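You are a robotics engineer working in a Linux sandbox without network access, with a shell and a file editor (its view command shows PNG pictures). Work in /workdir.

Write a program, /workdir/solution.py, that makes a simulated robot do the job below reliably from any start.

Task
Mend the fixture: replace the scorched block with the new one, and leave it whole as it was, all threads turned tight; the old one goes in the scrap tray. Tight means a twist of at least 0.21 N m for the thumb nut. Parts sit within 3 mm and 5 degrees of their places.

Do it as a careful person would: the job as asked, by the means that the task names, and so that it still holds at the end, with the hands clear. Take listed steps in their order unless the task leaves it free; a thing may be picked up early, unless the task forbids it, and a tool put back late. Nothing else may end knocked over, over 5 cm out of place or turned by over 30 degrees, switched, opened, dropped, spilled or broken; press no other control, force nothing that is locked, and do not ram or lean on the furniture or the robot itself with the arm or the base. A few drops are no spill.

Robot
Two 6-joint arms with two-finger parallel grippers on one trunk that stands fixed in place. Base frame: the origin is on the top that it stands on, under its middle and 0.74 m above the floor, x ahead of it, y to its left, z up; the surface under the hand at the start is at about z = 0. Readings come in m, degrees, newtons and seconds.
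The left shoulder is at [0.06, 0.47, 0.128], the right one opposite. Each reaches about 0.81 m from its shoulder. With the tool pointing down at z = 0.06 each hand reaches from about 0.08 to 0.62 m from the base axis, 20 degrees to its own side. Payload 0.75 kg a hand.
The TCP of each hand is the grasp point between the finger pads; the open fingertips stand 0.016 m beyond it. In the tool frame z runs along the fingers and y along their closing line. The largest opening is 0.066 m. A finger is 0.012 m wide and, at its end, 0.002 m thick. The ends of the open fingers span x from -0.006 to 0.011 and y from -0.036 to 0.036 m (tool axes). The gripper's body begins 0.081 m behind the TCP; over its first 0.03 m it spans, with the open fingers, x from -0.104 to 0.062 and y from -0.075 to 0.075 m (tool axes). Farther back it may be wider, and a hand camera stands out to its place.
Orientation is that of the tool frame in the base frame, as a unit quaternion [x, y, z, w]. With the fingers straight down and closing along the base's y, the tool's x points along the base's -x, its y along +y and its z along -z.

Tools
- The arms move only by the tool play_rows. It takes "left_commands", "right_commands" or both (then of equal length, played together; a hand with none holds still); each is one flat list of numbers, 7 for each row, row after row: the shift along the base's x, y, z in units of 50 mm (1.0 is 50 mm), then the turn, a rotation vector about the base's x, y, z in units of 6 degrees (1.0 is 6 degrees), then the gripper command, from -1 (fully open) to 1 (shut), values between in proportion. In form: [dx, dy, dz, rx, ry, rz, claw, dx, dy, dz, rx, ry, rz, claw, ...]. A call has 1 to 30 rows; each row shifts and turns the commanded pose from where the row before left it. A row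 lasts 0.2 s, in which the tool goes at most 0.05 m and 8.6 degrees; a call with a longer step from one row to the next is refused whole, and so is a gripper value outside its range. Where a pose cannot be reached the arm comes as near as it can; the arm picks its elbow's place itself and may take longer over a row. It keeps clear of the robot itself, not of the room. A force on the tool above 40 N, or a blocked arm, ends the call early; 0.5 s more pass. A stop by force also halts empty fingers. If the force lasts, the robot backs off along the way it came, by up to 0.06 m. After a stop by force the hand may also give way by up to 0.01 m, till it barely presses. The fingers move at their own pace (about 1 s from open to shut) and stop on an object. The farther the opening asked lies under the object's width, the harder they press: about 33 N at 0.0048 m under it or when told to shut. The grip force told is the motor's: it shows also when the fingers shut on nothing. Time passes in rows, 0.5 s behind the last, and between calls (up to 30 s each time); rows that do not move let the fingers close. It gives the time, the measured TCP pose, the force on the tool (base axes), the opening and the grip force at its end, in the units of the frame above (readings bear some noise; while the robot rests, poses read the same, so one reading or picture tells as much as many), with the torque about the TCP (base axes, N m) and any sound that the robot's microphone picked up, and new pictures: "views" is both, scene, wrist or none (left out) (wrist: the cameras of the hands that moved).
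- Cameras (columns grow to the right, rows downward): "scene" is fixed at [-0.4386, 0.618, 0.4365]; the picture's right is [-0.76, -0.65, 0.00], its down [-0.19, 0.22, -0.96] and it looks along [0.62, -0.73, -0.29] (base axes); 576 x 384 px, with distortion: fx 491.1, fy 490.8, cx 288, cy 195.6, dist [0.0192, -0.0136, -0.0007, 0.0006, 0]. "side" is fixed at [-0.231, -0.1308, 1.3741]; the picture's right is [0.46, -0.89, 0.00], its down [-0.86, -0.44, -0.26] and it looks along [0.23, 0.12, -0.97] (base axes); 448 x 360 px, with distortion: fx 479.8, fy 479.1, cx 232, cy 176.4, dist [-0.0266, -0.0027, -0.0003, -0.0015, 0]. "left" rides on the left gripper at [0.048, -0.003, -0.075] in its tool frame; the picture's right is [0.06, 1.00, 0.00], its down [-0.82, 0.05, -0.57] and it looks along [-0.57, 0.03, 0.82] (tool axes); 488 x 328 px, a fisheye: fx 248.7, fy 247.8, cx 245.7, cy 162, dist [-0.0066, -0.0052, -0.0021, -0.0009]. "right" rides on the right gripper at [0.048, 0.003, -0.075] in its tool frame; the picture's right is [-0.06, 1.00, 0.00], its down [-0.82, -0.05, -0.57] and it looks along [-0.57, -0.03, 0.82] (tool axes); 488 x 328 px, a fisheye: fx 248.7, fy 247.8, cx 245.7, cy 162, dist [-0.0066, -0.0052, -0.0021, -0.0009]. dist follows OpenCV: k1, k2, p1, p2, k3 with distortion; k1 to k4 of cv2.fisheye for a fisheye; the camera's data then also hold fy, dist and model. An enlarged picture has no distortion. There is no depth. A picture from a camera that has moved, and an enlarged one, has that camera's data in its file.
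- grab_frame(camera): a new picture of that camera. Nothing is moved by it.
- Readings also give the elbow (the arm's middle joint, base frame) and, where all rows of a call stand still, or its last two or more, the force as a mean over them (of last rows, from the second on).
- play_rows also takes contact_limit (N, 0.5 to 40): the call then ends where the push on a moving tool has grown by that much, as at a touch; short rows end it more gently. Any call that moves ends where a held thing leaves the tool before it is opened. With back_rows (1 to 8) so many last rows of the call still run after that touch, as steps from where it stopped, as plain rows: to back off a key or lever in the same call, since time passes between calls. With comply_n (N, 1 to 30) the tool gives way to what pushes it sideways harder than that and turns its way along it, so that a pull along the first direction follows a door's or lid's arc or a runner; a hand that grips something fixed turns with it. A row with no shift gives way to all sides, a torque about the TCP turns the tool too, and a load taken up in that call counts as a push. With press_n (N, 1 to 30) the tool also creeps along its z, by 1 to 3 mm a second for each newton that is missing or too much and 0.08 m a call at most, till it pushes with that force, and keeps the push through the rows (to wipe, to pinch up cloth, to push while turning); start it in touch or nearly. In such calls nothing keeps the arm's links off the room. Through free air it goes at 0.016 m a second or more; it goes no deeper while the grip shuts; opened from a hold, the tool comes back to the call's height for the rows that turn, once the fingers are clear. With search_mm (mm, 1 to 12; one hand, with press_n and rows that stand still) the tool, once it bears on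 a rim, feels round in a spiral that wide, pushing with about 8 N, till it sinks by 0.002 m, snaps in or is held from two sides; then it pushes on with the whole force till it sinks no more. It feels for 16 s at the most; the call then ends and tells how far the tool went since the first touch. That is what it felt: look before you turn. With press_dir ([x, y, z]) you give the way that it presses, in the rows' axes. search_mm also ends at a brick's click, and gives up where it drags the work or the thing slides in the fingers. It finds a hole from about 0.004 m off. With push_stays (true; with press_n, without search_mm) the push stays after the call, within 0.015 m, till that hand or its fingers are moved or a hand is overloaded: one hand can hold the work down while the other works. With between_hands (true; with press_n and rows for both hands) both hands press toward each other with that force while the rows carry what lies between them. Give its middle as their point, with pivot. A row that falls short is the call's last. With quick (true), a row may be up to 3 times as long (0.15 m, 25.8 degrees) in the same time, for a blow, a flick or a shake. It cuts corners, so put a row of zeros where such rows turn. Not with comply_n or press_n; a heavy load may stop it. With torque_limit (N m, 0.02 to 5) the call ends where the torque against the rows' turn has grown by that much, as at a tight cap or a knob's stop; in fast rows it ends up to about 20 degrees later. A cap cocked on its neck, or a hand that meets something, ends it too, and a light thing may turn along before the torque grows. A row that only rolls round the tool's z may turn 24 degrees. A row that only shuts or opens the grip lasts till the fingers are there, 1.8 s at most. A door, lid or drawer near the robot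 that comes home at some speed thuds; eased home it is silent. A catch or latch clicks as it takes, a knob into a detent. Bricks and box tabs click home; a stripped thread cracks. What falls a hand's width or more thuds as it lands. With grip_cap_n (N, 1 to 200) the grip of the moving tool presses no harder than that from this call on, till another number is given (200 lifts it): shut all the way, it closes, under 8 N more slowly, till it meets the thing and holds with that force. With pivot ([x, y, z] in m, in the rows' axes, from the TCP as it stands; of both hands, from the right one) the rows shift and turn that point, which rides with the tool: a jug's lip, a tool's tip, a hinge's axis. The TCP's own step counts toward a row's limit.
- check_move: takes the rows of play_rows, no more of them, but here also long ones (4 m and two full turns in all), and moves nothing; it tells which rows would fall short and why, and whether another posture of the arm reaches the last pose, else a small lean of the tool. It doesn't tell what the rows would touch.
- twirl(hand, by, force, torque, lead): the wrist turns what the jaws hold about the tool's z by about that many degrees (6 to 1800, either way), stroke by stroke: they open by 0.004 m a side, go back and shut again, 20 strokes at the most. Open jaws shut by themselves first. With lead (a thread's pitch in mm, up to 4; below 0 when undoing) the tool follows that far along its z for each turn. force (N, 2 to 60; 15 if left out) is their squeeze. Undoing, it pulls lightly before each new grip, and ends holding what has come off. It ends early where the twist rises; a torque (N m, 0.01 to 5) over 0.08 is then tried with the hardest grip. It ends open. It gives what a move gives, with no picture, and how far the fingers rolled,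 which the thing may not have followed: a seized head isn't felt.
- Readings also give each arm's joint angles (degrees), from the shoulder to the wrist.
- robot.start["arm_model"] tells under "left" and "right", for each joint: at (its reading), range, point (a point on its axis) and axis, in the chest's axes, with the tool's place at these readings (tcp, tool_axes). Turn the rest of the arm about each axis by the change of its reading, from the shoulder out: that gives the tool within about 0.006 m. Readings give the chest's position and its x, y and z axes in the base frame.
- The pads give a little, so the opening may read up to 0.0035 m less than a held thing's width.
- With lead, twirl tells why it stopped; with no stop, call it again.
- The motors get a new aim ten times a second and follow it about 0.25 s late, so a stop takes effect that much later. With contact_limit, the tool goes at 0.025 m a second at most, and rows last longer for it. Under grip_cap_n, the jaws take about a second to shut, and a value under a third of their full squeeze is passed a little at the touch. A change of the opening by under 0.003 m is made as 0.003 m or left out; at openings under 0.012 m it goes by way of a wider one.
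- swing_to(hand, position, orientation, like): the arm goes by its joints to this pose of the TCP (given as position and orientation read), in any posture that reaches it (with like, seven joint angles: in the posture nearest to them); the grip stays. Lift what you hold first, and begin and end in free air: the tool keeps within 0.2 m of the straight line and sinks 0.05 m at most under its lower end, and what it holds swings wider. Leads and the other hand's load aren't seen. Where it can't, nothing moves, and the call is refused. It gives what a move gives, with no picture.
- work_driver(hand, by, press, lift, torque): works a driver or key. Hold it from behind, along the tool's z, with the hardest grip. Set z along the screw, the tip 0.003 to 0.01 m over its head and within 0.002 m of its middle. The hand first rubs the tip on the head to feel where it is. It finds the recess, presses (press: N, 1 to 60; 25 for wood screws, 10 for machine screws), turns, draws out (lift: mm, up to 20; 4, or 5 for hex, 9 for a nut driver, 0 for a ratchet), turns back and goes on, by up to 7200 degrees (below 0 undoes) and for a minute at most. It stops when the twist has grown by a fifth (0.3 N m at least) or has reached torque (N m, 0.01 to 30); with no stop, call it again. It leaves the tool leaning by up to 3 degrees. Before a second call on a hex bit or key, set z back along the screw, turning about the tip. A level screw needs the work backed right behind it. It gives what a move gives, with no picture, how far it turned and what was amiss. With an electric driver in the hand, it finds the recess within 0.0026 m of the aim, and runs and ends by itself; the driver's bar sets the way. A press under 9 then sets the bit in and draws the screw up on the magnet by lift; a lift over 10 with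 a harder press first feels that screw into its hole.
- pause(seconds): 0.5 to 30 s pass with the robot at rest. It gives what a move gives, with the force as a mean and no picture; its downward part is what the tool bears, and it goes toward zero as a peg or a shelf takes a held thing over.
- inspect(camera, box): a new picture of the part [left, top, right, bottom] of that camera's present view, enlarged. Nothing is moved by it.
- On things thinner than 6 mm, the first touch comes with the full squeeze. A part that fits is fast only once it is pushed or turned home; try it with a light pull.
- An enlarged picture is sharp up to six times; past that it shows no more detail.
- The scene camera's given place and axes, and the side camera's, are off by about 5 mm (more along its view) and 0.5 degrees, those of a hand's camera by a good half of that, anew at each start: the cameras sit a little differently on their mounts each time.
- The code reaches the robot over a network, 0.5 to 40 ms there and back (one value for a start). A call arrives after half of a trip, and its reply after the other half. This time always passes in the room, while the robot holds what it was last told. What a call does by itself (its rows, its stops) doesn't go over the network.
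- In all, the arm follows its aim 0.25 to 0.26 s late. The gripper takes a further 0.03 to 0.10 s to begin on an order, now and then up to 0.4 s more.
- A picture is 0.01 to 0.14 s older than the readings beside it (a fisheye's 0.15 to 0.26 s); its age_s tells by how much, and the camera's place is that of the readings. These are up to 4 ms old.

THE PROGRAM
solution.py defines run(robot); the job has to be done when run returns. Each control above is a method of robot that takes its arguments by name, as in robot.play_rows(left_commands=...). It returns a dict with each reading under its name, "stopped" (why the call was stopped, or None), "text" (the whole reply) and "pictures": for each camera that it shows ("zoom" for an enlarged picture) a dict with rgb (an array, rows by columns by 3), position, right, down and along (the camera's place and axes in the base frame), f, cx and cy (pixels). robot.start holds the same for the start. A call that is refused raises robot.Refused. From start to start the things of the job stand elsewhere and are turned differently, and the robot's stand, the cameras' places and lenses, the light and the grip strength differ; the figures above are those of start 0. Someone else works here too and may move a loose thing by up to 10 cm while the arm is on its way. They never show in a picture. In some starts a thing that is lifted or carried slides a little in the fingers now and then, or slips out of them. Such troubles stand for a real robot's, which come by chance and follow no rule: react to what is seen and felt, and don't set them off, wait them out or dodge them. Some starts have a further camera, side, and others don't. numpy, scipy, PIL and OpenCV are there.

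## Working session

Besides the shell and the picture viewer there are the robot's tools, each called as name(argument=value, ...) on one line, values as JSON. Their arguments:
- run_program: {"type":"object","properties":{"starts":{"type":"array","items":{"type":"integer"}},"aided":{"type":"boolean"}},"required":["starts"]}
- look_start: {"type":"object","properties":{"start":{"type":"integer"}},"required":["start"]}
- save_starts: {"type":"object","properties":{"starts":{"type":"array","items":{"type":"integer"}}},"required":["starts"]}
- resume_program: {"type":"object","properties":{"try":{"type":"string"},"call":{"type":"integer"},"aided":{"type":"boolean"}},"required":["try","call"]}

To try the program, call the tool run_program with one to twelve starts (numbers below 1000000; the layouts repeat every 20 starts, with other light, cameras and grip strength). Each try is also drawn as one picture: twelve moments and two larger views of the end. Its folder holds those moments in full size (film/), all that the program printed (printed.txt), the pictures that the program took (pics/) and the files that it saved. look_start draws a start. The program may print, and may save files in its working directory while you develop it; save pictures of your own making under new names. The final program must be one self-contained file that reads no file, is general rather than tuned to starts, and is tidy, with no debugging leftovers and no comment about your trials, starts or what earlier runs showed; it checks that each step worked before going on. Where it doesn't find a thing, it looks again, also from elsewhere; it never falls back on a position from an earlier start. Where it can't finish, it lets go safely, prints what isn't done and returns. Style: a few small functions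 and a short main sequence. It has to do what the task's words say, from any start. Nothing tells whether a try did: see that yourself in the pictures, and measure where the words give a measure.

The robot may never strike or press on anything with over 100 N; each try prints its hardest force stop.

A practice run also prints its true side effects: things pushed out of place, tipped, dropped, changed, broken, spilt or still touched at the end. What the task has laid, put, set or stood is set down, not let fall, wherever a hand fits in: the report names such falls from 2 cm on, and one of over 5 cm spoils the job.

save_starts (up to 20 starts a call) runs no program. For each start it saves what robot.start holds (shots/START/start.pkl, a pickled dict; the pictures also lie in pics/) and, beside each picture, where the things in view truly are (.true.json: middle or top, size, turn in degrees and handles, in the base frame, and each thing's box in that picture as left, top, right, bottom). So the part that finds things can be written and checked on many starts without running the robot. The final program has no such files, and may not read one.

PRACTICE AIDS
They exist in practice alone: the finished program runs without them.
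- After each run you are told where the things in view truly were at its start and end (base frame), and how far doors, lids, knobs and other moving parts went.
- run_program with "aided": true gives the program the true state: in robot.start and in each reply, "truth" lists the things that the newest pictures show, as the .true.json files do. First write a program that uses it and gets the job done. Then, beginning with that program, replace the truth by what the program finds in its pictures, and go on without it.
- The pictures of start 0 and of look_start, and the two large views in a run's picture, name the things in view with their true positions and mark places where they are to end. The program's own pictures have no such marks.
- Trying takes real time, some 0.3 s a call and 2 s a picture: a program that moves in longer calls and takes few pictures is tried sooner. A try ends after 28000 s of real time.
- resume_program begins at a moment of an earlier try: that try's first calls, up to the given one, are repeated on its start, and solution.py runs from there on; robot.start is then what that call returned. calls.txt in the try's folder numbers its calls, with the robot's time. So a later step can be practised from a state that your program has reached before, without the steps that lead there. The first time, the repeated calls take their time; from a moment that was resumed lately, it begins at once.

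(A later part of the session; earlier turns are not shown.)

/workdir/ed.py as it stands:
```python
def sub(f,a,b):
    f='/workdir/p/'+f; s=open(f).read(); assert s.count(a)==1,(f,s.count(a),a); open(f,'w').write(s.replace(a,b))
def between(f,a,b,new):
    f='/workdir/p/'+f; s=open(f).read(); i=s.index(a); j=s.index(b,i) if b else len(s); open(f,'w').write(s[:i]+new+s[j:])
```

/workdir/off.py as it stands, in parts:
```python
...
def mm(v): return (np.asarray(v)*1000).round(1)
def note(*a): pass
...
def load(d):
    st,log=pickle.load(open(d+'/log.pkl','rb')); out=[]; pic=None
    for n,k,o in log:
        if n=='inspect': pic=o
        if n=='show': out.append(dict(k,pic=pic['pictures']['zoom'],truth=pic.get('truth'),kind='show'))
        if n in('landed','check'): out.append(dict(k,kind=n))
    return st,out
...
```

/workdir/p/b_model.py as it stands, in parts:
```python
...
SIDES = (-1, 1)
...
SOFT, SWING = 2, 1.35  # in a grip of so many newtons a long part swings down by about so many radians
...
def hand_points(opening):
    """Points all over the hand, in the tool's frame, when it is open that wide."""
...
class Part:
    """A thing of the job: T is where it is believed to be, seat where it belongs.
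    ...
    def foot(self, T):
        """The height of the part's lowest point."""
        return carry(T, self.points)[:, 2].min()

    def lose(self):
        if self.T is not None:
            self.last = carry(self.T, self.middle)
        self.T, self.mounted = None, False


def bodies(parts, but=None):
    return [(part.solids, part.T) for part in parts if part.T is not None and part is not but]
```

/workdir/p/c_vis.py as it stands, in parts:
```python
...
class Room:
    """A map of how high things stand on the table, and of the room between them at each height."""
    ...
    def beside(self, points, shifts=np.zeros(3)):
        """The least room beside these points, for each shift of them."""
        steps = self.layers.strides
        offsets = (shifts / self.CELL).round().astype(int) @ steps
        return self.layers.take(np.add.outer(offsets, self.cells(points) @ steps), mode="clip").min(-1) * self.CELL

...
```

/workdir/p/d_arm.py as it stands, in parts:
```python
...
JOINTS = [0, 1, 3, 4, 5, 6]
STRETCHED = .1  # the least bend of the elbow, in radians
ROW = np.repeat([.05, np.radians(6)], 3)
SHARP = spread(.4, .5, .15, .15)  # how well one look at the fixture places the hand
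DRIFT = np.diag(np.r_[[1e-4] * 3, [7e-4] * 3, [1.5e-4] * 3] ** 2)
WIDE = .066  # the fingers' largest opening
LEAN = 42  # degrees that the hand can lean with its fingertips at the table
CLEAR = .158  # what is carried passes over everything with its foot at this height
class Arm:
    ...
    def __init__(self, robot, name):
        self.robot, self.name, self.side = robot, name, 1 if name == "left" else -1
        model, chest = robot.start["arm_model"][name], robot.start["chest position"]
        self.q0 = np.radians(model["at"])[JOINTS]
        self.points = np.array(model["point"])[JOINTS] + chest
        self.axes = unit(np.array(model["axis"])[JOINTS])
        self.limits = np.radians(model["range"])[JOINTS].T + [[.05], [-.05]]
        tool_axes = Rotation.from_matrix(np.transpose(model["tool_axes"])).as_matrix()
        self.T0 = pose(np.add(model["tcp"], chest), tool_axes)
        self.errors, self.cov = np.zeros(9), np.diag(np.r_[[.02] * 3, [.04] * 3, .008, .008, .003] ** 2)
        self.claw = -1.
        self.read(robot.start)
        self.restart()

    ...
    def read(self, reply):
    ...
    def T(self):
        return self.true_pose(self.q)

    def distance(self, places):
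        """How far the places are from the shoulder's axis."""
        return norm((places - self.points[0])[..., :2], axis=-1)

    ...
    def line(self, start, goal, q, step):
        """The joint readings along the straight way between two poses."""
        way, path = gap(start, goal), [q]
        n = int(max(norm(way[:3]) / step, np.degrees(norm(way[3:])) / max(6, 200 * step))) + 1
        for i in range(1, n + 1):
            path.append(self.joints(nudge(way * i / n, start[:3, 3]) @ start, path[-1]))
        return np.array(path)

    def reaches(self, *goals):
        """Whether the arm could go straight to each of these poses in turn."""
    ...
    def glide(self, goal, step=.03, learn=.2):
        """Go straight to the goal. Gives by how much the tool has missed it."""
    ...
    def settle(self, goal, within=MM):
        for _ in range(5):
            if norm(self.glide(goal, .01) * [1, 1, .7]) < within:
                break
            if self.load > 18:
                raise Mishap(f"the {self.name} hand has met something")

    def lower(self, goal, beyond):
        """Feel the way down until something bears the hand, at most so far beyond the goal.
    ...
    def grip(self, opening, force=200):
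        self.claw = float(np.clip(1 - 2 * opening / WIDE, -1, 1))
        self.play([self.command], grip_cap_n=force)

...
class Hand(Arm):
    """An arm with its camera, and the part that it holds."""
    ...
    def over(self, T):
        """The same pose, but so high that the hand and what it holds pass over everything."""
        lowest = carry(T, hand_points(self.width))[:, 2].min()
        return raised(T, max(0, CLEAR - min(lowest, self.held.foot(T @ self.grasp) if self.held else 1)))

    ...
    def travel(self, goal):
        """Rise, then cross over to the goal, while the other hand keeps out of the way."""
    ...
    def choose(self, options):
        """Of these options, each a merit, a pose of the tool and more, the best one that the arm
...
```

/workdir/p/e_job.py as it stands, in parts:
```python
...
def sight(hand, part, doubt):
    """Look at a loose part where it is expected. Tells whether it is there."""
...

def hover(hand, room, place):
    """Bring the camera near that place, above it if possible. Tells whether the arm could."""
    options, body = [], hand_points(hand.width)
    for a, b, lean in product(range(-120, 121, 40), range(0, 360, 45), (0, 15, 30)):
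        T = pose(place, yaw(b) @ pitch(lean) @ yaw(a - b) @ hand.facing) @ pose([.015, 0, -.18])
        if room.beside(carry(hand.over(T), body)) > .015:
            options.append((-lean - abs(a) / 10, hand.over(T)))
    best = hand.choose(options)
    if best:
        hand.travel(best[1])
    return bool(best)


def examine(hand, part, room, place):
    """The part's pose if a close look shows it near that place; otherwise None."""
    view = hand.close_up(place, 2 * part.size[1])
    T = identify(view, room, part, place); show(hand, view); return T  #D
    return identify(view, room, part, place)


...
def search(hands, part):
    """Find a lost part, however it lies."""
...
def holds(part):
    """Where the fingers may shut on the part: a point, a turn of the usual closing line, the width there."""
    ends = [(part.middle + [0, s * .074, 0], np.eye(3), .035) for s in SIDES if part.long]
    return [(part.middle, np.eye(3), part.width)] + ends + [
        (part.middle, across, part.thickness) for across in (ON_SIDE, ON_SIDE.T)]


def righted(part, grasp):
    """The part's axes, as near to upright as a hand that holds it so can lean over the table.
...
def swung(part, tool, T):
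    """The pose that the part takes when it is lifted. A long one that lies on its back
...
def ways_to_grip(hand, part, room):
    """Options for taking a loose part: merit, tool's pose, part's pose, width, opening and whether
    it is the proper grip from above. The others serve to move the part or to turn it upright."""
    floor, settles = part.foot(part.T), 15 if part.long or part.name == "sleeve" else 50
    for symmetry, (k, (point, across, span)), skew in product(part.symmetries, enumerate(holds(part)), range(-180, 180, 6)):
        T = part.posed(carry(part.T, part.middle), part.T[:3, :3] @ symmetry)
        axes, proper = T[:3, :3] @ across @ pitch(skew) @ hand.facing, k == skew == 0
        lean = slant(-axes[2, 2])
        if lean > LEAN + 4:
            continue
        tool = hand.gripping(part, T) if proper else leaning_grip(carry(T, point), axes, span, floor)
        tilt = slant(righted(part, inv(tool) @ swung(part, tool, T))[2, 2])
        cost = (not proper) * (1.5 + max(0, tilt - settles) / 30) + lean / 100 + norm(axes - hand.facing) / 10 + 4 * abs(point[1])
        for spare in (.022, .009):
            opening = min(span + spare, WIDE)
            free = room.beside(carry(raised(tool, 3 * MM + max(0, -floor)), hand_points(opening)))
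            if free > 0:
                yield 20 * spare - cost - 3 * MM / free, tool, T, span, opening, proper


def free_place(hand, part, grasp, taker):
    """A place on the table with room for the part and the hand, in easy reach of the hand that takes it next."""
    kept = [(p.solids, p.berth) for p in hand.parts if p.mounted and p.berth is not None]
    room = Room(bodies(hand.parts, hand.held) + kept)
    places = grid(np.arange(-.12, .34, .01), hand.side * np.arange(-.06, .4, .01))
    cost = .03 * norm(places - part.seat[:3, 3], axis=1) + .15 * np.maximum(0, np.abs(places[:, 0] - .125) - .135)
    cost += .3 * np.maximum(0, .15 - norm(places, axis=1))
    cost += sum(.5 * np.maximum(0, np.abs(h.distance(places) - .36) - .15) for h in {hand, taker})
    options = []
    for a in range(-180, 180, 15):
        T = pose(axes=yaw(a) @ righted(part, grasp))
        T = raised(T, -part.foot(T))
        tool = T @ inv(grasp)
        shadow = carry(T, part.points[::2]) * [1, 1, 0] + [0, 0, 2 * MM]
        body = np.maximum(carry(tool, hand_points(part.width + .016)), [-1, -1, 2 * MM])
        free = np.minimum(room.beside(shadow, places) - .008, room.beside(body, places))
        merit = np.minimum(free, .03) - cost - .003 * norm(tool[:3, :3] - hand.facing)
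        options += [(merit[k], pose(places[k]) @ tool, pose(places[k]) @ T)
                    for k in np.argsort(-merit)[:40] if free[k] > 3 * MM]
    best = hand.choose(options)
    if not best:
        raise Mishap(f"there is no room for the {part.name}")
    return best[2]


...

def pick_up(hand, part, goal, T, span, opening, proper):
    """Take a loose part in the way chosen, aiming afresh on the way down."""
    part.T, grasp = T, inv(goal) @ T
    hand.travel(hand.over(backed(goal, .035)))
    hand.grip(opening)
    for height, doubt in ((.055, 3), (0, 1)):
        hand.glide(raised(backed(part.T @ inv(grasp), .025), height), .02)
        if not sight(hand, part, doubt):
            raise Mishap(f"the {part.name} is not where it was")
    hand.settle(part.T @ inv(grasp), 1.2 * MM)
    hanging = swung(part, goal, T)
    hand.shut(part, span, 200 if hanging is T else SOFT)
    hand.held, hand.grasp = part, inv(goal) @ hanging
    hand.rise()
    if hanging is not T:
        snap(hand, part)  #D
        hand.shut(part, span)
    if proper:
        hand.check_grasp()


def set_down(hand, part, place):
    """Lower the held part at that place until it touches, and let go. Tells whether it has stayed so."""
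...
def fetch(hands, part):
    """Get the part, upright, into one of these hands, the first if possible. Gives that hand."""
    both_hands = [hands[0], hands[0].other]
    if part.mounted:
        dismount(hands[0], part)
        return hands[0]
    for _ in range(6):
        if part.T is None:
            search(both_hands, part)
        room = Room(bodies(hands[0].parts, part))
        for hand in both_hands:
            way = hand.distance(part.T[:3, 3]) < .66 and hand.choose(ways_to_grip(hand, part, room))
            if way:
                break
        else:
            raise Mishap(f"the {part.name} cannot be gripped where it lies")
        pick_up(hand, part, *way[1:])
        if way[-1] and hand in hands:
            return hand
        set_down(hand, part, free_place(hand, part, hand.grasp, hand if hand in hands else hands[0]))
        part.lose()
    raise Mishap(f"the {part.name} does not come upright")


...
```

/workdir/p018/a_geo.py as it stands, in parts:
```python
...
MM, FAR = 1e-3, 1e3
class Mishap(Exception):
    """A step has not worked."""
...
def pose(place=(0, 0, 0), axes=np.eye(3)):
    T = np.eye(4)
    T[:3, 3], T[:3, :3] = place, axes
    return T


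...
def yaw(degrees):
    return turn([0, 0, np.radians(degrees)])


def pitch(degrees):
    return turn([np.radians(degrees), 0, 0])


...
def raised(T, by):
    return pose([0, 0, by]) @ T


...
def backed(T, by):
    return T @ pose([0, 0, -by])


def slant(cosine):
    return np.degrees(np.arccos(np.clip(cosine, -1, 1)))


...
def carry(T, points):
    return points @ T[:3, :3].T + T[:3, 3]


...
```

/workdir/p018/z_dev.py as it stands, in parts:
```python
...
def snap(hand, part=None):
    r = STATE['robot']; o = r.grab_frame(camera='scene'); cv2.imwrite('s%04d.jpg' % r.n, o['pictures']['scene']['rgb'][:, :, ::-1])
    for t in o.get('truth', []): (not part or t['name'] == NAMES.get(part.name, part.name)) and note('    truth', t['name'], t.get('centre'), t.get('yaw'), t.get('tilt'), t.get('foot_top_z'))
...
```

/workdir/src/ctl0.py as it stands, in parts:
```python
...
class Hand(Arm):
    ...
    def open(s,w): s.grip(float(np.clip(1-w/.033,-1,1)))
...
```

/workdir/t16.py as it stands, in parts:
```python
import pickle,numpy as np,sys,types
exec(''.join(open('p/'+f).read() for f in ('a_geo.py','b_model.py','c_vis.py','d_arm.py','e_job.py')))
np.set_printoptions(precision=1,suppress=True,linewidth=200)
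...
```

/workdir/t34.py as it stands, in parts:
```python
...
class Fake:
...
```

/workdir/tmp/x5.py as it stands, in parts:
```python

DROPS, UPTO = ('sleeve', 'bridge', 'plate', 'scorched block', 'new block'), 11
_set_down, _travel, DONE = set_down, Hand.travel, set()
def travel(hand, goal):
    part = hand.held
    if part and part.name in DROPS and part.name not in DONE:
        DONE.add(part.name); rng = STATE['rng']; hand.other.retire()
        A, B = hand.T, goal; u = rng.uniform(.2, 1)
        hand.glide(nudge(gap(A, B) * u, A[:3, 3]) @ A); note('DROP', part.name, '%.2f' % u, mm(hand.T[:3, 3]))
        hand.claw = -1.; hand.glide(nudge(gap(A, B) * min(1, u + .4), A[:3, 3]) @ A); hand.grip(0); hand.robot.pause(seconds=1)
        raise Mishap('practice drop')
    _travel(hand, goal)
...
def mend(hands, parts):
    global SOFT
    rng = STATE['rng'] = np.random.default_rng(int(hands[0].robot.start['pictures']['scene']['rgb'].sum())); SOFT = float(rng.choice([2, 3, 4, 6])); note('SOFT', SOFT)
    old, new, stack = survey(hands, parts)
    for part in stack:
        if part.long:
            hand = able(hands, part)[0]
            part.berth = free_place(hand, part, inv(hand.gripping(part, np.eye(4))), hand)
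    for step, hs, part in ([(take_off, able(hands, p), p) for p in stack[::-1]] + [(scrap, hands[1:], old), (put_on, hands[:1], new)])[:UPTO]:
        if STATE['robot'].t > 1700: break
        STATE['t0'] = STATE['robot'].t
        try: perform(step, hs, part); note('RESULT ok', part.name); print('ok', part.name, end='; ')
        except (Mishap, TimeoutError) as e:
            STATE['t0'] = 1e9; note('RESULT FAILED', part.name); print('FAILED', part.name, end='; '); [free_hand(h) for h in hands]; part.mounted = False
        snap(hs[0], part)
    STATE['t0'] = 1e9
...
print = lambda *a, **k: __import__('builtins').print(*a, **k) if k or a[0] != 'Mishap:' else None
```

View /workdir/tmp/m.png

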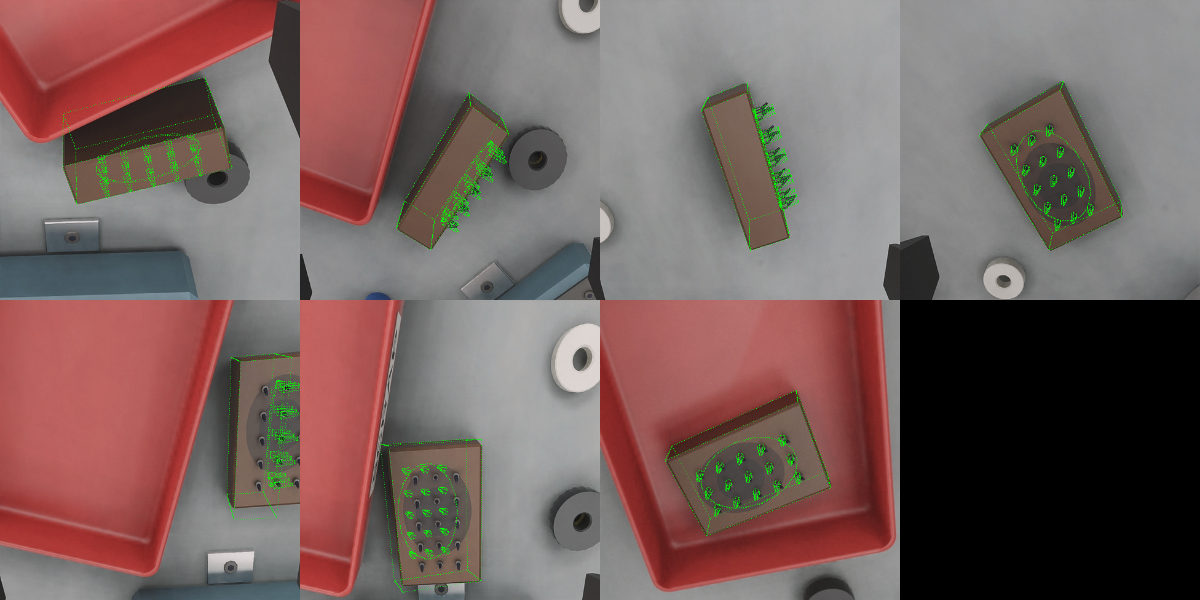

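```bash
cd /workdir; cat > tmp/e1.py <<'E'
from ed import *
sub('d_arm.py','''STRETCHED = .1  # the least bend of the elbow, in radians
''','''STRETCHED, STRAIGHT = .1, .33  # the least bend of the elbow and of the wrist, in radians
''')
sub('d_arm.py','''[[.05], [-.05]]
''','''[[.05], [-.05]]
        self.limits[0, 4] = STRAIGHT
''')
between('e_job.py','def hover(','def examine(','''def attitudes(hand):
    """Ways to hold the hand over a place: how easy each is, and the tool's axes."""
    for a, b, lean in product(range(-120, 121, 40), range(0, 360, 45), (0, 15, 30)):
        yield -lean - abs(a) / 10, yaw(b) @ pitch(lean) @ yaw(a - b) @ hand.facing


def hover(hand, room, place):
    """Bring the camera near that place, above it if possible. Tells whether the arm could."""
    options = [(ease, hand.over(pose(place, axes) @ pose([.015, 0, -.18]))) for ease, axes in attitudes(hand)]
    best = hand.choose((ease, T) for ease, T in options if room.beside(carry(T, hand_points(hand.width))) > .015)
    if best:
        hand.travel(best[1])
    return bool(best)


''')
sub('e_job.py','''    ends = [(part.middle + [0, s * .074, 0], np.eye(3), .035) for s in SIDES if part.long]
''','''    ends = [(part.middle + [0, s * (part.size[1] - .01), 0], np.eye(3), .035 if part.long else part.width)
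            for s in SIDES if not part.round]
''')
sub('e_job.py','''        tilt = slant(righted(part, inv(tool) @ swung(part, tool, T))[2, 2])
''','''        lifted = swung(part, tool, T)
        if lifted is not T and not hand.reaches(hand.hub, raised(tool, CLEAR - part.foot(lifted))):
            continue
        tilt = slant(righted(part, inv(tool) @ lifted)[2, 2])
''')
sub('e_job.py','''def free_place(''','''def ways_to_drag(hand, part, room):
    """Options for drawing a part into the open with the fingertips: merit, tool's pose and shift."""
    points, middle = carry(part.T, part.points), carry(part.T, part.middle)
    top = np.r_[middle[:2], points[:, 2].max() + .008]
    for a in range(0, 360, 15):
        shifts = np.outer(np.linspace(0, .06, 7), yaw(a)[0])
        free = room.beside(points + .15 * (middle - points) + [0, 0, 3 * MM], shifts)
        for ease, axes in attitudes(hand):
            tool = backed(pose(top, axes), .016)
            if free[-1] > 0 and room.beside(carry(tool, hand_points(TIPS)), shifts).min() > 4 * MM:
                yield np.sqrt(free).sum() + ease / 100, tool, shifts[-1]


def free_place(''')
between('e_job.py','def pick_up(','    hanging = swung','''def approach(hand, part, goal, opening):
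    """Bring the fingers to a loose part, aiming afresh on the way down."""
    relative = inv(part.T) @ goal
    hand.travel(hand.over(backed(goal, .035)))
    hand.grip(opening)
    for height, doubt in ((.055, 3), (0, 1)):
        hand.glide(raised(backed(part.T @ relative, .025), height), .02)
        if not sight(hand, part, doubt):
            raise Mishap(f"the {part.name} is not where it was")
    hand.settle(part.T @ relative, 1.2 * MM)


def drag(hand, part, room):
    """Draw a part out from where the fingers cannot get round it."""
    way = hand.choose(ways_to_drag(hand, part, room))
    if not way:
        raise Mishap(f"the {part.name} cannot be got at where it lies")
    _, goal, shift = way
    note('DRAG', mm(shift)); snap(hand, part)  #D
    approach(hand, part, goal, TIPS)
    hand.lower(hand.T, .03)
    pressing = raised(hand.T, -3 * MM)
    for share in np.linspace(0, 1, 7)[1:]:
        hand.glide(pose(share * shift) @ pressing, learn=0)
    part.T = pose(shift) @ part.T
    note('DRAGGED'); snap(hand, part)  #D


def pick_up(hand, part, goal, T, span, opening, proper):
    """Take a loose part in the way chosen."""
    part.T = T
    approach(hand, part, goal, opening)
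''')
between('e_job.py','    for _ in range(6):\n        if part.T is None','    raise Mishap(f"the {part.name} does not come upright")','''    for _ in range(6):
        if part.T is None:
            search(both_hands, part)
        room, place = Room(bodies(hands[0].parts, part)), part.T[:3, 3]
        for hand in both_hands:
            way = hand.distance(place) < .66 and hand.choose(ways_to_grip(hand, part, room))
            if way:
                pick_up(hand, part, *way[1:])
                if way[-1] and hand in hands:
                    return hand
                set_down(hand, part, free_place(hand, part, hand.grasp, hand if hand in hands else hands[0]))
                break
        else:
            drag(min(both_hands, key=lambda h: h.distance(place)), part, room)
        part.lose()
''')
sub('d_arm.py','''WIDE = .066  # the fingers' largest opening
''','''WIDE, TIPS = .066, .013  # the fingers' largest opening, and that for pressing on a part
''')
E
PYTHONPATH=. python3 tmp/e1.py
cat > t41.py <<'E'
from t34 import *
import off
off.note=lambda *a: print('   ',*a)
st0=pickle.load(open('shots/0/start.pkl','rb'))
for s,name,n,c,st in pickle.load(open('tmp/ungrip.pkl','rb')):
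    ps=[]
    for d in c['parts']: p=Part(d['name'],d['seat']); p.T=d['T']; p.mounted=d['mounted']; ps.append(p)
    H=[Hand(Fake(st),k,ps) for k in('left','right')]; H[0].other,H[1].other=H[::-1]
    for h in H: h.q=h.line(h.T,h.home,h.q,.03)[-1]
    part=[p for p in ps if p.name==name][0]; r=Room(bodies(ps,part)); print(s,name)
    h=min(H,key=lambda h:h.distance(part.T[:3,3]))
    w=h.choose(ways_to_grip(h,part,r)); t0=time.time(); w=h.choose(ways_to_drag(h,part,r)); print('    drag',w and mm(w[2]),'%.1fs'%(time.time()-t0))
E
OMP_NUM_THREADS=1 python3 t41.py
```

```text
440 scorched block
    drag None 0.1s
440 new block
     chosen left -1.527 [132.5 116.5  65.3] lean 12 heading 95 refused 0
     chosen left 0.982 [134.7  92.7 101.5] lean 0 heading 10 refused 0
    drag [-52.  30.   0.] 0.3s
447 scorched block
     chosen right -3.669 [ 128.  -222.8   21. ] lean 44 heading 10 refused 0
     chosen right 0.114 [ 151.2 -217.6   55.8] lean 0 heading -130 refused 0
    drag [60.  0.  0.] 0.2s
447 new block
     chosen left -1.711 [185.5  60.4  65.3] lean 20 heading 83 refused 0
     chosen left 1.377 [182.4  36.  107.9] lean 0 heading 90 refused 0
    drag [-58.   15.5   0. ] 0.3s
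450 scorched block
     chosen right 0.879 [ 181.8 -123.1   71.3] lean 0 heading -90 refused 0
    drag [42.4 42.4  0. ] 0.2s
452 scorched block
     chosen right 0.697 [ 219.3 -144.3   55. ] lean 0 heading -130 refused 0
    drag [-30. -52.   0.] 0.2s
455 new block
     chosen left 0.845 [410.  109.9  56.6] lean 0 heading 90 refused 0
    drag [-58.   15.5   0. ] 0.3s
457 new block
     chosen right 0.443 [78.5 -8.4 55.9] lean 0 heading -90 refused 0
    drag [  0. -60.   0.] 0.2s
```

```bash
cd /workdir; cat > tmp/e1.py <<'E'
from ed import *
sub('e_job.py','''        free = room.beside(points + .15 * (middle - points) + [0, 0, 3 * MM], shifts)
''','''        free = room.beside(core, shifts)
''')
sub('e_job.py','''    top = np.r_[middle[:2], points[:, 2].max() + .008]
''','''    top = np.r_[middle[:2], points[:, 2].max() + .008]
    core = points + (top - points) * [.15, .15, .25]
''')
E
PYTHONPATH=. python3 tmp/e1.py; OMP_NUM_THREADS=1 python3 t41.py | grep -v chosen
python3 - <<'E'
s=open('tmp/x5.py').read()
s=s.replace("DROPS, UPTO = ('sleeve', 'bridge', 'plate', 'scorched block', 'new block'), 11","DROPS, UPTO = ['plate', 'scorched block', 'scorched block', 'new block', 'new block'], 10")
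s=s.replace("if part and part.name in DROPS and part.name not in DONE:","if part and part.name in DROPS and (hand.T @ hand.grasp)[2, 2] > .98 and hand.T[2, 2] < -.98:").replace("DONE.add(part.name)","DROPS.remove(part.name)")
s=s.replace("    global SOFT\n","").replace("; SOFT = float(rng.choice([2, 3, 4, 6])); note('SOFT', SOFT)","")
open('tmp/x6.py','w').write(s)
E
python3 build.py dev tmp/x6.py
```

```text
440 scorched block
    drag [-52.  30.   0.] 0.2s
440 new block
    drag [-58.   15.5   0. ] 0.4s
447 scorched block
    drag [-58.  -15.5   0. ] 0.3s
447 new block
    drag [-58.   15.5   0. ] 0.3s
450 scorched block
    drag [42.4 42.4  0. ] 0.3s
452 scorched block
    drag [-42.4 -42.4   0. ] 0.2s
455 new block
    drag [-58.   15.5   0. ] 0.3s
457 new block
    drag [  0. -60.   0.] 0.2s
1547 lines
```

run_program(starts=[460,461,462,463,466,467,468,470,472,475,477,479], aided=true)

```text
start 460: the program ran to its end; ended at 966 s after 806 calls; force stops 0; side effects: tf scorched was dropped, not set down; tf block was dropped, not set down; tf plate was dropped, not set down; picture: runs/020_start460/film.png
truly, at the start (base frame, m): new block middle [0.186, 0.297, 0.016], turned 119.0 degrees; nest plate middle [0.17, 0.01, 0.073], turned -90.0 degrees; pressure bridge middle [0.17, 0.01, 0.099], turned -90.0 degrees; spacer sleeve middle [0.17, 0.078, 0.09], turned -90.0 degrees; thrust collar middle [0.17, 0.078, 0.121], turned -90.0 degrees; spacer sleeve middle [0.17, -0.058, 0.09], turned -90.0 degrees; thrust collar middle [0.17, -0.058, 0.121], turned -90.0 degrees; thumb nut middle [0.17, 0.078, 0.134], turned -90.0 degrees; thumb nut middle [0.17, -0.058, 0.134], turned -90.0 degrees; scorched block middle [0.17,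 0.01, 0.06], turned -90.0 degrees; scrap bin top [0.103, -0.264, 0.004], turned -92.0 degrees; leaflet middle [0.473, -0.043, 0.133], turned -90.0 degrees; scrap tray middle [0.103, -0.264, 0.023], turned -92.0 degrees
truly, at the end (base frame, m): new block middle [0.17, 0.01, 0.061], turned 90.0 degrees; nest plate middle [0.029, 0.183, 0.007], turned -90.0 degrees; pressure bridge middle [0.27, 0.164, 0.018], turned -60.0 degrees; spacer sleeve middle [0.12, 0.163, 0.015], turned -104.0 degrees; thrust collar middle [0.26, 0.334, 0.005], turned -90.0 degrees; spacer sleeve middle [0.248, -0.242, 0.01], turned -6.0 degrees; thrust collar middle [0.242, -0.209, 0.005], turned -91.0 degrees; thumb nut middle [0.119, 0.234, 0.009], turned 52.0 degrees; thumb nut middle [0.252, -0.144, 0.009], turned 77.0 degrees; scorched block middle [0.112, -0.263, 0.02], turned -1.0 degrees; scrap bin top [0.103, -0.264, 0.004], turned -92.0 degrees; scrap tray middle [0.103, -0.264, 0.023], turned -92.0 degrees
ok nut; ok nut; ok collar; ok collar; ok bridge; ok sleeve; ok sleeve; ok plate; ok scorched block; ok new block; real 1669 s

start 461: the program ran to its end; ended at 1108 s after 944 calls; force stops 0; side effects: tf block was dropped, not set down; tf scorched was dropped, not set down; picture: runs/020_start461/film.png
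truly, at the start (base frame, m): new block middle [0.173, 0.275, 0.016], turned 63.0 degrees; nest plate middle [0.22, 0.06, 0.073], turned -90.0 degrees; pressure bridge middle [0.22, 0.06, 0.099], turned -90.0 degrees; thrust collar middle [0.22, 0.128, 0.121], turned -90.0 degrees; spacer sleeve middle [0.22, -0.008, 0.09], turned -90.0 degrees; thrust collar middle [0.22, -0.008, 0.121], turned -90.0 degrees; thumb nut middle [0.22, 0.128, 0.134], turned -90.0 degrees; thumb nut middle [0.22, -0.008, 0.134], turned -90.0 degrees; scorched block middle [0.22, 0.06, 0.06], turned -90.0 degrees; scrap bin top [0.194, -0.243, 0.004], turned -109.0 degrees; leaflet middle [0.507, 0.207, 0.133], turned -82.0 degrees; scrap tray middle [0.194, -0.243, 0.023], turned -109.0 degrees
truly, at the end (base frame, m): new block middle [0.22, 0.06, 0.061], turned 90.0 degrees; nest plate middle [0.076, 0.14, 0.007], turned -66.0 degrees; pressure bridge middle [-0.026, 0.182, 0.018], turned -90.0 degrees; spacer sleeve middle [0.092, 0.199, 0.015], turned 156.0 degrees; thrust collar middle [0.242, 0.25, 0.005], turned -61.0 degrees; spacer sleeve middle [0.252, -0.108, 0.015], turned -120.0 degrees; thrust collar middle [0.083, -0.147, 0.005], turned -90.0 degrees; thumb nut middle [0.242, 0.339, 0.009], turned 38.0 degrees; thumb nut middle [0.112, -0.088, 0.009], turned 87.0 degrees; scorched block middle [0.008, -0.133, 0.035], turned -62.0 degrees; scrap bin top [0.2, -0.243, 0.004], turned -108.0 degrees; scrap tray middle [0.2, -0.243, 0.023], turned -108.0 degrees; leaflet middle [0.507, 0.207, 0.133], turned -82.0 degrees
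ok nut; ok nut; ok collar; ok collar; ok bridge; ok sleeve; ok sleeve; ok plate; FAILED scorched block; ok new block; real 1879 s

start 462: the program ran to its end; ended at 1444 s after 1341 calls; force stops 0; side effects: tf scorched was dropped, not set down; tf block was dropped, not set down; tf plate was dropped, not set down; picture: runs/020_start462/film.png
truly, at the start (base frame, m): new block middle [0.299, 0.125, 0.016], turned -11.0 degrees; nest plate middle [0.22, -0.04, 0.073], turned -90.0 degrees; pressure bridge middle [0.22, -0.04, 0.099], turned -90.0 degrees; spacer sleeve middle [0.22, 0.028, 0.09], turned -90.0 degrees; thrust collar middle [0.22, 0.028, 0.121], turned -90.0 degrees; spacer sleeve middle [0.22, -0.108, 0.09], turned -90.0 degrees; thrust collar middle [0.22, -0.108, 0.121], turned -90.0 degrees; thumb nut middle [0.22, 0.028, 0.134], turned -90.0 degrees; thumb nut middle [0.22, -0.108, 0.134], turned -90.0 degrees; scorched block middle [0.22, -0.04, 0.06], turned -90.0 degrees; scrap bin top [0.291, -0.295, 0.004], turned -69.0 degrees; scrap tray middle [0.291, -0.295, 0.023], turned -69.0 degrees; leaflet middle [0.53, -0.076, 0.133], turned -92.0 degrees
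truly, at the end (base frame, m): new block middle [0.079, 0.202, 0.016], turned -74.0 degrees; nest plate middle [0.05, -0.083, 0.028], turned -124.0 degrees; pressure bridge middle [-0.017, -0.176, 0.018], turned -90.0 degrees; spacer sleeve middle [0.23, 0.199, 0.015], turned -91.0 degrees; thrust collar middle [0.17, 0.18, 0.005], turned -90.0 degrees; spacer sleeve middle [0.336, -0.082, 0.015], turned -168.0 degrees; thrust collar middle [0.157, -0.209, 0.005], turned -75.0 degrees; thumb nut middle [0.14, 0.12, 0.009], turned 45.0 degrees; thumb nut middle [0.136, -0.269, 0.009], turned 93.0 degrees; scorched block middle [0.296, -0.303, 0.02], turned -158.0 degrees; scrap bin top [0.297, -0.306, 0.004], turned -68.0 degrees; scrap tray middle [0.297, -0.306, 0.023], turned -68.0 degrees
ok nut; ok nut; ok collar; ok collar; ok bridge; ok sleeve; ok sleeve; FAILED plate; ok scorched block; FAILED new block; real 2396 s

start 463: the program ran to its end; ended at 1048 s after 865 calls; force stops 0; side effects: tf scorched was dropped, not set down; picture: runs/020_start463/film.png
truly, at the start (base frame, m): new block middle [0.2, 0.246, 0.016], turned -132.0 degrees; nest plate middle [0.17, 0.01, 0.073], turned -90.0 degrees; pressure bridge middle [0.17, 0.01, 0.099], turned -90.0 degrees; spacer sleeve middle [0.17, 0.078, 0.09], turned -90.0 degrees; thrust collar middle [0.17, 0.078, 0.121], turned -90.0 degrees; spacer sleeve middle [0.17, -0.058, 0.09], turned -90.0 degrees; thrust collar middle [0.17, -0.058, 0.121], turned -90.0 degrees; thumb nut middle [0.17, 0.078, 0.134], turned -90.0 degrees; thumb nut middle [0.17, -0.058, 0.134], turned -90.0 degrees; scorched block middle [0.17, 0.01, 0.06], turned -90.0 degrees; scrap bin top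 [0.183, -0.284, 0.004], turned -64.0 degrees; leaflet middle [0.396, 0.111, 0.133], turned -102.0 degrees; scrap tray middle [0.183, -0.284, 0.023], turned -64.0 degrees
truly, at the end (base frame, m): new block middle [0.17, 0.01, 0.061], turned 90.0 degrees; nest plate middle [0.008, 0.18, 0.007], turned -90.0 degrees; pressure bridge middle [0.259, 0.379, 0.018], turned -75.0 degrees; spacer sleeve middle [0.109, 0.26, 0.015], turned -90.0 degrees; thrust collar middle [0.122, 0.183, 0.005], turned -105.0 degrees; spacer sleeve middle [0.017, -0.241, 0.015], turned -90.0 degrees; thrust collar middle [0.017, -0.169, 0.005], turned -89.0 degrees; thumb nut middle [0.248, 0.169, 0.009], turned 44.0 degrees; thumb nut middle [0.087, -0.148, 0.009], turned 87.0 degrees; scorched block middle [0.182, -0.281, 0.02], turned 26.0 degrees; scrap bin top [0.183, -0.284, 0.004], turned -64.0 degrees; scrap tray middle [0.183, -0.284, 0.023], turned -64.0 degrees; leaflet middle [0.396, 0.111, 0.133], turned -102.0 degrees
ok nut; ok nut; ok collar; ok collar; ok bridge; ok sleeve; ok sleeve; ok plate; ok scorched block; ok new block; real 1835 s

start 466: the program ran to its end; ended at 1143 s after 957 calls; force stops 0; side effects: tf scorched was dropped, not set down; tf plate was dropped, not set down; tf block was dropped, not set down; picture: runs/020_start466/film.png
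truly, at the start (base frame, m): new block middle [0.127, 0.26, 0.016], turned 149.0 degrees; nest plate middle [0.22, 0.06, 0.073], turned -90.0 degrees; pressure bridge middle [0.22, 0.06, 0.099], turned -90.0 degrees; spacer sleeve middle [0.22, 0.128, 0.09], turned -90.0 degrees; thrust collar middle [0.22, 0.128, 0.121], turned -90.0 degrees; spacer sleeve middle [0.22, -0.008, 0.09], turned -90.0 degrees; thrust collar middle [0.22, -0.008, 0.121], turned -90.0 degrees; thumb nut middle [0.22, 0.128, 0.134], turned -90.0 degrees; thumb nut middle [0.22, -0.008, 0.134], turned -90.0 degrees; scorched block middle [0.22, 0.06, 0.06], turned -90.0 degrees; scrap bin top [0.316, -0.248, 0.004], turned -92.0 degrees; leaflet middle [0.495, 0.108, 0.133], turned -72.0 degrees; scrap tray middle [0.316, -0.248, 0.023], turned -92.0 degrees
truly, at the end (base frame, m): new block middle [0.22, 0.06, 0.061], turned -90.0 degrees; nest plate middle [0.014, 0.221, 0.007], turned -91.0 degrees; pressure bridge middle [0.263, 0.302, 0.018], turned -90.0 degrees; spacer sleeve middle [0.186, 0.302, 0.015], turned -91.0 degrees; thrust collar middle [0.044, 0.095, 0.005], turned 152.0 degrees; spacer sleeve middle [0.092, -0.146, 0.015], turned -90.0 degrees; thrust collar middle [0.161, -0.156, 0.005], turned -90.0 degrees; thumb nut middle [0.093, 0.119, 0.009], turned -53.0 degrees; thumb nut middle [0.131, -0.095, 0.009], turned 87.0 degrees; scorched block middle [0.313, -0.243, 0.02], turned -1.0 degrees; scrap bin top [0.315, -0.247, 0.004], turned -92.0 degrees; scrap tray middle [0.315, -0.247, 0.023], turned -92.0 degrees
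ok nut; ok nut; ok collar; ok collar; ok bridge; ok sleeve; ok sleeve; ok plate; ok scorched block; ok new block; real 1933 s

start 467: the program ran to its end; ended at 1132 s after 952 calls; force stops 0; side effects: tf scorched was dropped, not set down; picture: runs/020_start467/film.png
truly, at the start (base frame, m): new block middle [0.191, 0.307, 0.016], turned 81.0 degrees; nest plate middle [0.22, -0.04, 0.073], turned -90.0 degrees; pressure bridge middle [0.22, -0.04, 0.099], turned -90.0 degrees; spacer sleeve middle [0.22, 0.028, 0.09], turned -90.0 degrees; thrust collar middle [0.22, 0.028, 0.121], turned -90.0 degrees; spacer sleeve middle [0.22, -0.108, 0.09], turned -90.0 degrees; thrust collar middle [0.22, -0.108, 0.121], turned -90.0 degrees; thumb nut middle [0.22, 0.028, 0.134], turned -90.0 degrees; thumb nut middle [0.22, -0.108, 0.134], turned -90.0 degrees; scorched block middle [0.22, -0.04, 0.06], turned -90.0 degrees; scrap bin top [0.243, -0.383, 0.004], turned -52.0 degrees; leaflet middle [0.499, 0.09, 0.133], turned -103.0 degrees; scrap tray middle [0.243, -0.383, 0.023], turned -52.0 degrees
truly, at the end (base frame, m): new block middle [0.22, -0.04, 0.061], turned -90.0 degrees; nest plate middle [0.085, -0.169, 0.007], turned -89.0 degrees; pressure bridge middle [-0.006, -0.178, 0.018], turned -89.0 degrees; spacer sleeve middle [0.236, 0.17, 0.015], turned -89.0 degrees; thrust collar middle [0.168, 0.178, 0.005], turned -89.0 degrees; spacer sleeve middle [0.182, -0.185, 0.015], turned -79.0 degrees; thrust collar middle [0.326, -0.249, 0.005], turned -116.0 degrees; thumb nut middle [0.137, 0.117, 0.009], turned 46.0 degrees; thumb nut middle [0.167, -0.252, 0.009], turned 107.0 degrees; scorched block middle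 [0.229, -0.364, 0.02], turned 38.0 degrees; scrap bin top [0.242, -0.383, 0.004], turned -52.0 degrees; scrap tray middle [0.242, -0.383, 0.023], turned -52.0 degrees
ok nut; ok nut; ok collar; ok collar; ok bridge; ok sleeve; ok sleeve; ok plate; ok scorched block; ok new block; real 1937 s

start 468: the program ran to its end; ended at 1155 s after 952 calls; force stops 0; side effects: tf scorched was dropped, not set down; picture: runs/020_start468/film.png
truly, at the start (base frame, m): new block middle [0.141, 0.233, 0.016], turned 21.0 degrees; nest plate middle [0.17, 0.01, 0.073], turned -90.0 degrees; pressure bridge middle [0.17, 0.01, 0.099], turned -90.0 degrees; spacer sleeve middle [0.17, 0.078, 0.09], turned -90.0 degrees; thrust collar middle [0.17, 0.078, 0.121], turned -90.0 degrees; spacer sleeve middle [0.17, -0.058, 0.09], turned -90.0 degrees; thrust collar middle [0.17, -0.058, 0.121], turned -90.0 degrees; thumb nut middle [0.17, 0.078, 0.134], turned -90.0 degrees; thumb nut middle [0.17, -0.058, 0.134], turned -90.0 degrees; scorched block middle [0.17, 0.01, 0.06], turned -90.0 degrees; scrap bin top [0.218, -0.261, 0.004], turned -79.0 degrees; leaflet middle [0.446, 0.164, 0.133], turned -98.0 degrees; scrap tray middle [0.218, -0.261, 0.023], turned -79.0 degrees
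truly, at the end (base frame, m): new block middle [0.17, 0.01, 0.061], turned -90.0 degrees; nest plate middle [0.038, 0.218, 0.007], turned -95.0 degrees; pressure bridge middle [0.249, 0.233, 0.018], turned -90.0 degrees; spacer sleeve middle [-0.043, 0.162, 0.015], turned -88.0 degrees; thrust collar middle [-0.031, 0.263, 0.005], turned -90.0 degrees; spacer sleeve middle [0.004, -0.154, 0.015], turned -83.0 degrees; thrust collar middle [0.031, -0.155, 0.005], turned 55.0 degrees; thumb nut middle [0.249, 0.372, 0.009], turned 46.0 degrees; thumb nut middle [0.079, -0.144, 0.009], turned 95.0 degrees; scorched block middle [0.094, -0.25, 0.016], turned 112.0 degrees; scrap bin top [0.218, -0.261, 0.004], turned -79.0 degrees; scrap tray middle [0.218, -0.261, 0.023], turned -79.0 degrees; leaflet middle [0.446, 0.164, 0.133], turned -98.0 degrees
ok nut; ok nut; ok collar; ok collar; ok bridge; ok sleeve; ok sleeve; ok plate; FAILED scorched block; ok new block; real 2059 s

start 470: the program ran to its end; ended at 1058 s after 922 calls; force stops 0; side effects: none; picture: runs/020_start470/film.png
truly, at the start (base frame, m): new block middle [0.187, 0.269, 0.016], turned 125.0 degrees; nest plate middle [0.22, 0.06, 0.073], turned -90.0 degrees; pressure bridge middle [0.22, 0.06, 0.099], turned -90.0 degrees; spacer sleeve middle [0.22, 0.128, 0.09], turned -90.0 degrees; thrust collar middle [0.22, 0.128, 0.121], turned -90.0 degrees; spacer sleeve middle [0.22, -0.008, 0.09], turned -90.0 degrees; thrust collar middle [0.22, -0.008, 0.121], turned -90.0 degrees; thumb nut middle [0.22, 0.128, 0.134], turned -90.0 degrees; thumb nut middle [0.22, -0.008, 0.134], turned -90.0 degrees; scorched block middle [0.22, 0.06, 0.06], turned -90.0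 degrees; scrap bin top [0.216, -0.242, 0.004], turned -63.0 degrees; leaflet middle [0.435, 0.17, 0.133], turned -96.0 degrees; scrap tray middle [0.216, -0.242, 0.023], turned -63.0 degrees
truly, at the end (base frame, m): new block middle [0.22, 0.06, 0.061], turned -90.0 degrees; nest plate middle [0.091, 0.216, 0.007], turned -89.0 degrees; pressure bridge middle [-0.019, 0.173, 0.018], turned -89.0 degrees; spacer sleeve middle [0.27, 0.217, 0.015], turned -74.0 degrees; thrust collar middle [0.263, 0.385, 0.005], turned -89.0 degrees; spacer sleeve middle [0.286, -0.094, 0.015], turned -89.0 degrees; thrust collar middle [0.088, -0.14, 0.005], turned -89.0 degrees; thumb nut middle [0.264, 0.318, 0.009], turned 30.0 degrees; thumb nut middle [0.147, -0.098, 0.009], turned 90.0 degrees; scorched block middle [0.22, -0.242, 0.02], turned 27.0 degrees; scrap bin top [0.216, -0.242, 0.004], turned -63.0 degrees; scrap tray middle [0.216, -0.242, 0.023], turned -63.0 degrees; leaflet middle [0.435, 0.17, 0.133], turned -96.0 degrees
ok nut; ok nut; ok collar; ok collar; ok bridge; ok sleeve; ok sleeve; ok plate; ok scorched block; ok new block; real 1848 s

start 472: the program ran to its end; ended at 1077 s after 912 calls; force stops 0; side effects: tf block was dropped, not set down; tf scorched was dropped, not set down; tf plate was dropped, not set down; picture: runs/020_start472/film.png
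truly, at the start (base frame, m): new block middle [0.254, 0.193, 0.016], turned 21.0 degrees; nest plate middle [0.22, 0.01, 0.073], turned -90.0 degrees; pressure bridge middle [0.22, 0.01, 0.099], turned -90.0 degrees; spacer sleeve middle [0.22, 0.078, 0.09], turned -90.0 degrees; thrust collar middle [0.22, 0.078, 0.121], turned -90.0 degrees; spacer sleeve middle [0.22, -0.058, 0.09], turned -90.0 degrees; thrust collar middle [0.22, -0.058, 0.121], turned -90.0 degrees; thumb nut middle [0.22, 0.078, 0.134], turned -90.0 degrees; thumb nut middle [0.22, -0.058, 0.134], turned -90.0 degrees; scorched block middle [0.22, 0.01, 0.06], turned -90.0 degrees; scrap bin top [0.294, -0.209, 0.004], turned -106.0 degrees; scrap tray middle [0.294, -0.209, 0.023], turned -106.0 degrees; leaflet middle [0.535, 0.118, 0.133], turned -91.0 degrees
truly, at the end (base frame, m): new block middle [0.22, 0.01, 0.061], turned -90.0 degrees; nest plate middle [0.263, 0.386, 0.007], turned -60.0 degrees; pressure bridge middle [-0.008, 0.178, 0.018], turned -90.0 degrees; spacer sleeve middle [0.382, 0.274, 0.01], turned -178.0 degrees; thrust collar middle [0.247, 0.295, 0.005], turned -89.0 degrees; spacer sleeve middle [0.065, -0.13, 0.015], turned -110.0 degrees; thrust collar middle [0.153, -0.217, 0.005], turned -90.0 degrees; thumb nut middle [0.161, 0.266, 0.009], turned 12.0 degrees; thumb nut middle [0.126, -0.118, 0.009], turned 73.0 degrees; scorched block middle [0.311, -0.213, 0.02], turned 166.0 degrees; scrap bin top [0.302, -0.212, 0.004], turned -105.0 degrees; scrap tray middle [0.302, -0.212, 0.023], turned -105.0 degrees
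ok nut; ok nut; ok collar; ok collar; ok bridge; ok sleeve; ok sleeve; ok plate; ok scorched block; ok new block; real 1844 s

start 475: the program ran to its end; ended at 1373 s after 1183 calls; force stops 0; side effects: tf scorched was dropped, not set down; tf block was dropped, not set down; tf plate was dropped, not set down; picture: runs/020_start475/film.png
truly, at the start (base frame, m): new block middle [0.34, 0.11, 0.016], turned -55.0 degrees; nest plate middle [0.27, -0.04, 0.073], turned -90.0 degrees; pressure bridge middle [0.27, -0.04, 0.099], turned -90.0 degrees; spacer sleeve middle [0.27, 0.028, 0.09], turned -90.0 degrees; thrust collar middle [0.27, 0.028, 0.121], turned -90.0 degrees; spacer sleeve middle [0.27, -0.108, 0.09], turned -90.0 degrees; thrust collar middle [0.27, -0.108, 0.121], turned -90.0 degrees; thumb nut middle [0.27, 0.028, 0.134], turned -90.0 degrees; thumb nut middle [0.27, -0.108, 0.134], turned -90.0 degrees; scorched block middle [0.27, -0.04, 0.06], turned -90.0 degrees; scrap bin top [0.242, -0.33, 0.004], turned -72.0 degrees; scrap tray middle [0.242, -0.33, 0.023], turned -72.0 degrees; leaflet middle [0.562, 0.0, 0.133], turned -76.0 degrees
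truly, at the end (base frame, m): new block middle [0.27, -0.04, 0.061], turned -90.0 degrees; nest plate middle [0.125, -0.064, 0.007], turned 93.0 degrees; pressure bridge middle [0.027, -0.159, 0.018], turned -91.0 degrees; spacer sleeve middle [0.141, 0.066, 0.015], turned -91.0 degrees; thrust collar middle [0.321, 0.265, 0.005], turned 5.0 degrees; spacer sleeve middle [0.328, -0.197, 0.015], turned -101.0 degrees; thrust collar middle [0.12, -0.223, 0.005], turned -75.0 degrees; thumb nut middle [0.191, 0.114, 0.009], turned 44.0 degrees; thumb nut middle [0.189, -0.193, 0.009], turned 92.0 degrees; scorched block middle [0.244, -0.328, 0.02], turned -161.0 degrees; scrap bin top [0.244, -0.33, 0.004], turned -72.0 degrees; scrap tray middle [0.244, -0.33, 0.023], turned -72.0 degrees
ok nut; ok nut; ok collar; ok collar; ok bridge; ok sleeve; ok sleeve; ok plate; ok scorched block; ok new block; real 2311 s

start 477: the program ran to its end; ended at 1172 s after 990 calls; force stops 0; side effects: tf block was dropped, not set down; tf scorched was dropped, not set down; tf plate was dropped, not set down; picture: runs/020_start477/film.png
truly, at the start (base frame, m): new block middle [0.253, 0.187, 0.016], turned 107.0 degrees; nest plate middle [0.17, 0.01, 0.073], turned -90.0 degrees; pressure bridge middle [0.17, 0.01, 0.099], turned -90.0 degrees; spacer sleeve middle [0.17, 0.078, 0.09], turned -90.0 degrees; thrust collar middle [0.17, 0.078, 0.121], turned -90.0 degrees; spacer sleeve middle [0.17, -0.058, 0.09], turned -90.0 degrees; thrust collar middle [0.17, -0.058, 0.121], turned -90.0 degrees; thumb nut middle [0.17, 0.078, 0.134], turned -90.0 degrees; thumb nut middle [0.17, -0.058, 0.134], turned -90.0 degrees; scorched block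 middle [0.17, 0.01, 0.06], turned -90.0 degrees; scrap bin top [0.228, -0.293, 0.004], turned -79.0 degrees; leaflet middle [0.476, -0.084, 0.133], turned -92.0 degrees; scrap tray middle [0.228, -0.293, 0.023], turned -79.0 degrees
truly, at the end (base frame, m): new block middle [0.17, 0.01, 0.061], turned -90.0 degrees; nest plate middle [0.031, 0.193, 0.007], turned -90.0 degrees; pressure bridge middle [0.136, 0.253, 0.018], turned -92.0 degrees; spacer sleeve middle [0.302, 0.074, 0.015], turned -90.0 degrees; thrust collar middle [0.254, -0.146, 0.005], turned -89.0 degrees; thumb nut middle [0.236, 0.308, 0.009], turned 69.0 degrees; thumb nut middle [0.095, -0.139, 0.009], turned 90.0 degrees; scorched block middle [0.058, -0.222, 0.035], turned -138.0 degrees; scrap bin top [0.228, -0.293, 0.004], turned -79.0 degrees; scrap tray middle [0.228, -0.293, 0.023], turned -79.0 degrees
ok nut; ok nut; ok collar; ok collar; ok bridge; ok sleeve; ok sleeve; ok plate; FAILED scorched block; ok new block; real 2093 s

start 479: the program ran to its end; ended at 1209 s after 1047 calls; force stops 0; side effects: tf scorched was dropped, not set down; tf plate was dropped, not set down; tf block was dropped, not set down; picture: runs/020_start479/film.png
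truly, at the start (base frame, m): new block middle [0.276, 0.316, 0.016], turned -58.0 degrees; nest plate middle [0.22, 0.06, 0.073], turned -90.0 degrees; pressure bridge middle [0.22, 0.06, 0.099], turned -90.0 degrees; spacer sleeve middle [0.22, 0.128, 0.09], turned -90.0 degrees; thrust collar middle [0.22, 0.128, 0.121], turned -90.0 degrees; spacer sleeve middle [0.22, -0.008, 0.09], turned -90.0 degrees; thrust collar middle [0.22, -0.008, 0.121], turned -90.0 degrees; thumb nut middle [0.22, 0.128, 0.134], turned -90.0 degrees; thumb nut middle [0.22, -0.008, 0.134], turned -90.0 degrees; scorched block middle [0.22, 0.06, 0.06], turned -90.0 degrees; scrap bin top [0.187, -0.234, 0.004], turned -126.0 degrees; leaflet middle [0.496, 0.09, 0.133], turned -84.0 degrees; scrap tray middle [0.187, -0.234, 0.023], turned -126.0 degrees
truly, at the end (base frame, m): new block middle [0.22, 0.06, 0.061], turned -90.0 degrees; nest plate middle [0.079, 0.168, 0.007], turned -74.0 degrees; pressure bridge middle [-0.022, 0.176, 0.018], turned -89.0 degrees; spacer sleeve middle [0.256, 0.229, 0.015], turned -75.0 degrees; thrust collar middle [0.079, 0.335, 0.005], turned -114.0 degrees; spacer sleeve middle [0.266, -0.103, 0.015], turned -109.0 degrees; thrust collar middle [0.072, -0.14, 0.005], turned -89.0 degrees; thumb nut middle [0.138, 0.248, 0.009], turned 43.0 degrees; thumb nut middle [0.121, -0.091, 0.009], turned 84.0 degrees; scorched block middle [0.187, -0.236, 0.02], turned 146.0 degrees; scrap bin top [0.186, -0.235, 0.004], turned -125.0 degrees; scrap tray middle [0.186, -0.235, 0.023], turned -125.0 degrees
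ok nut; ok nut; ok collar; ok collar; ok bridge; ok sleeve; ok sleeve; ok plate; ok scorched block; ok new block; real 2136 s
```

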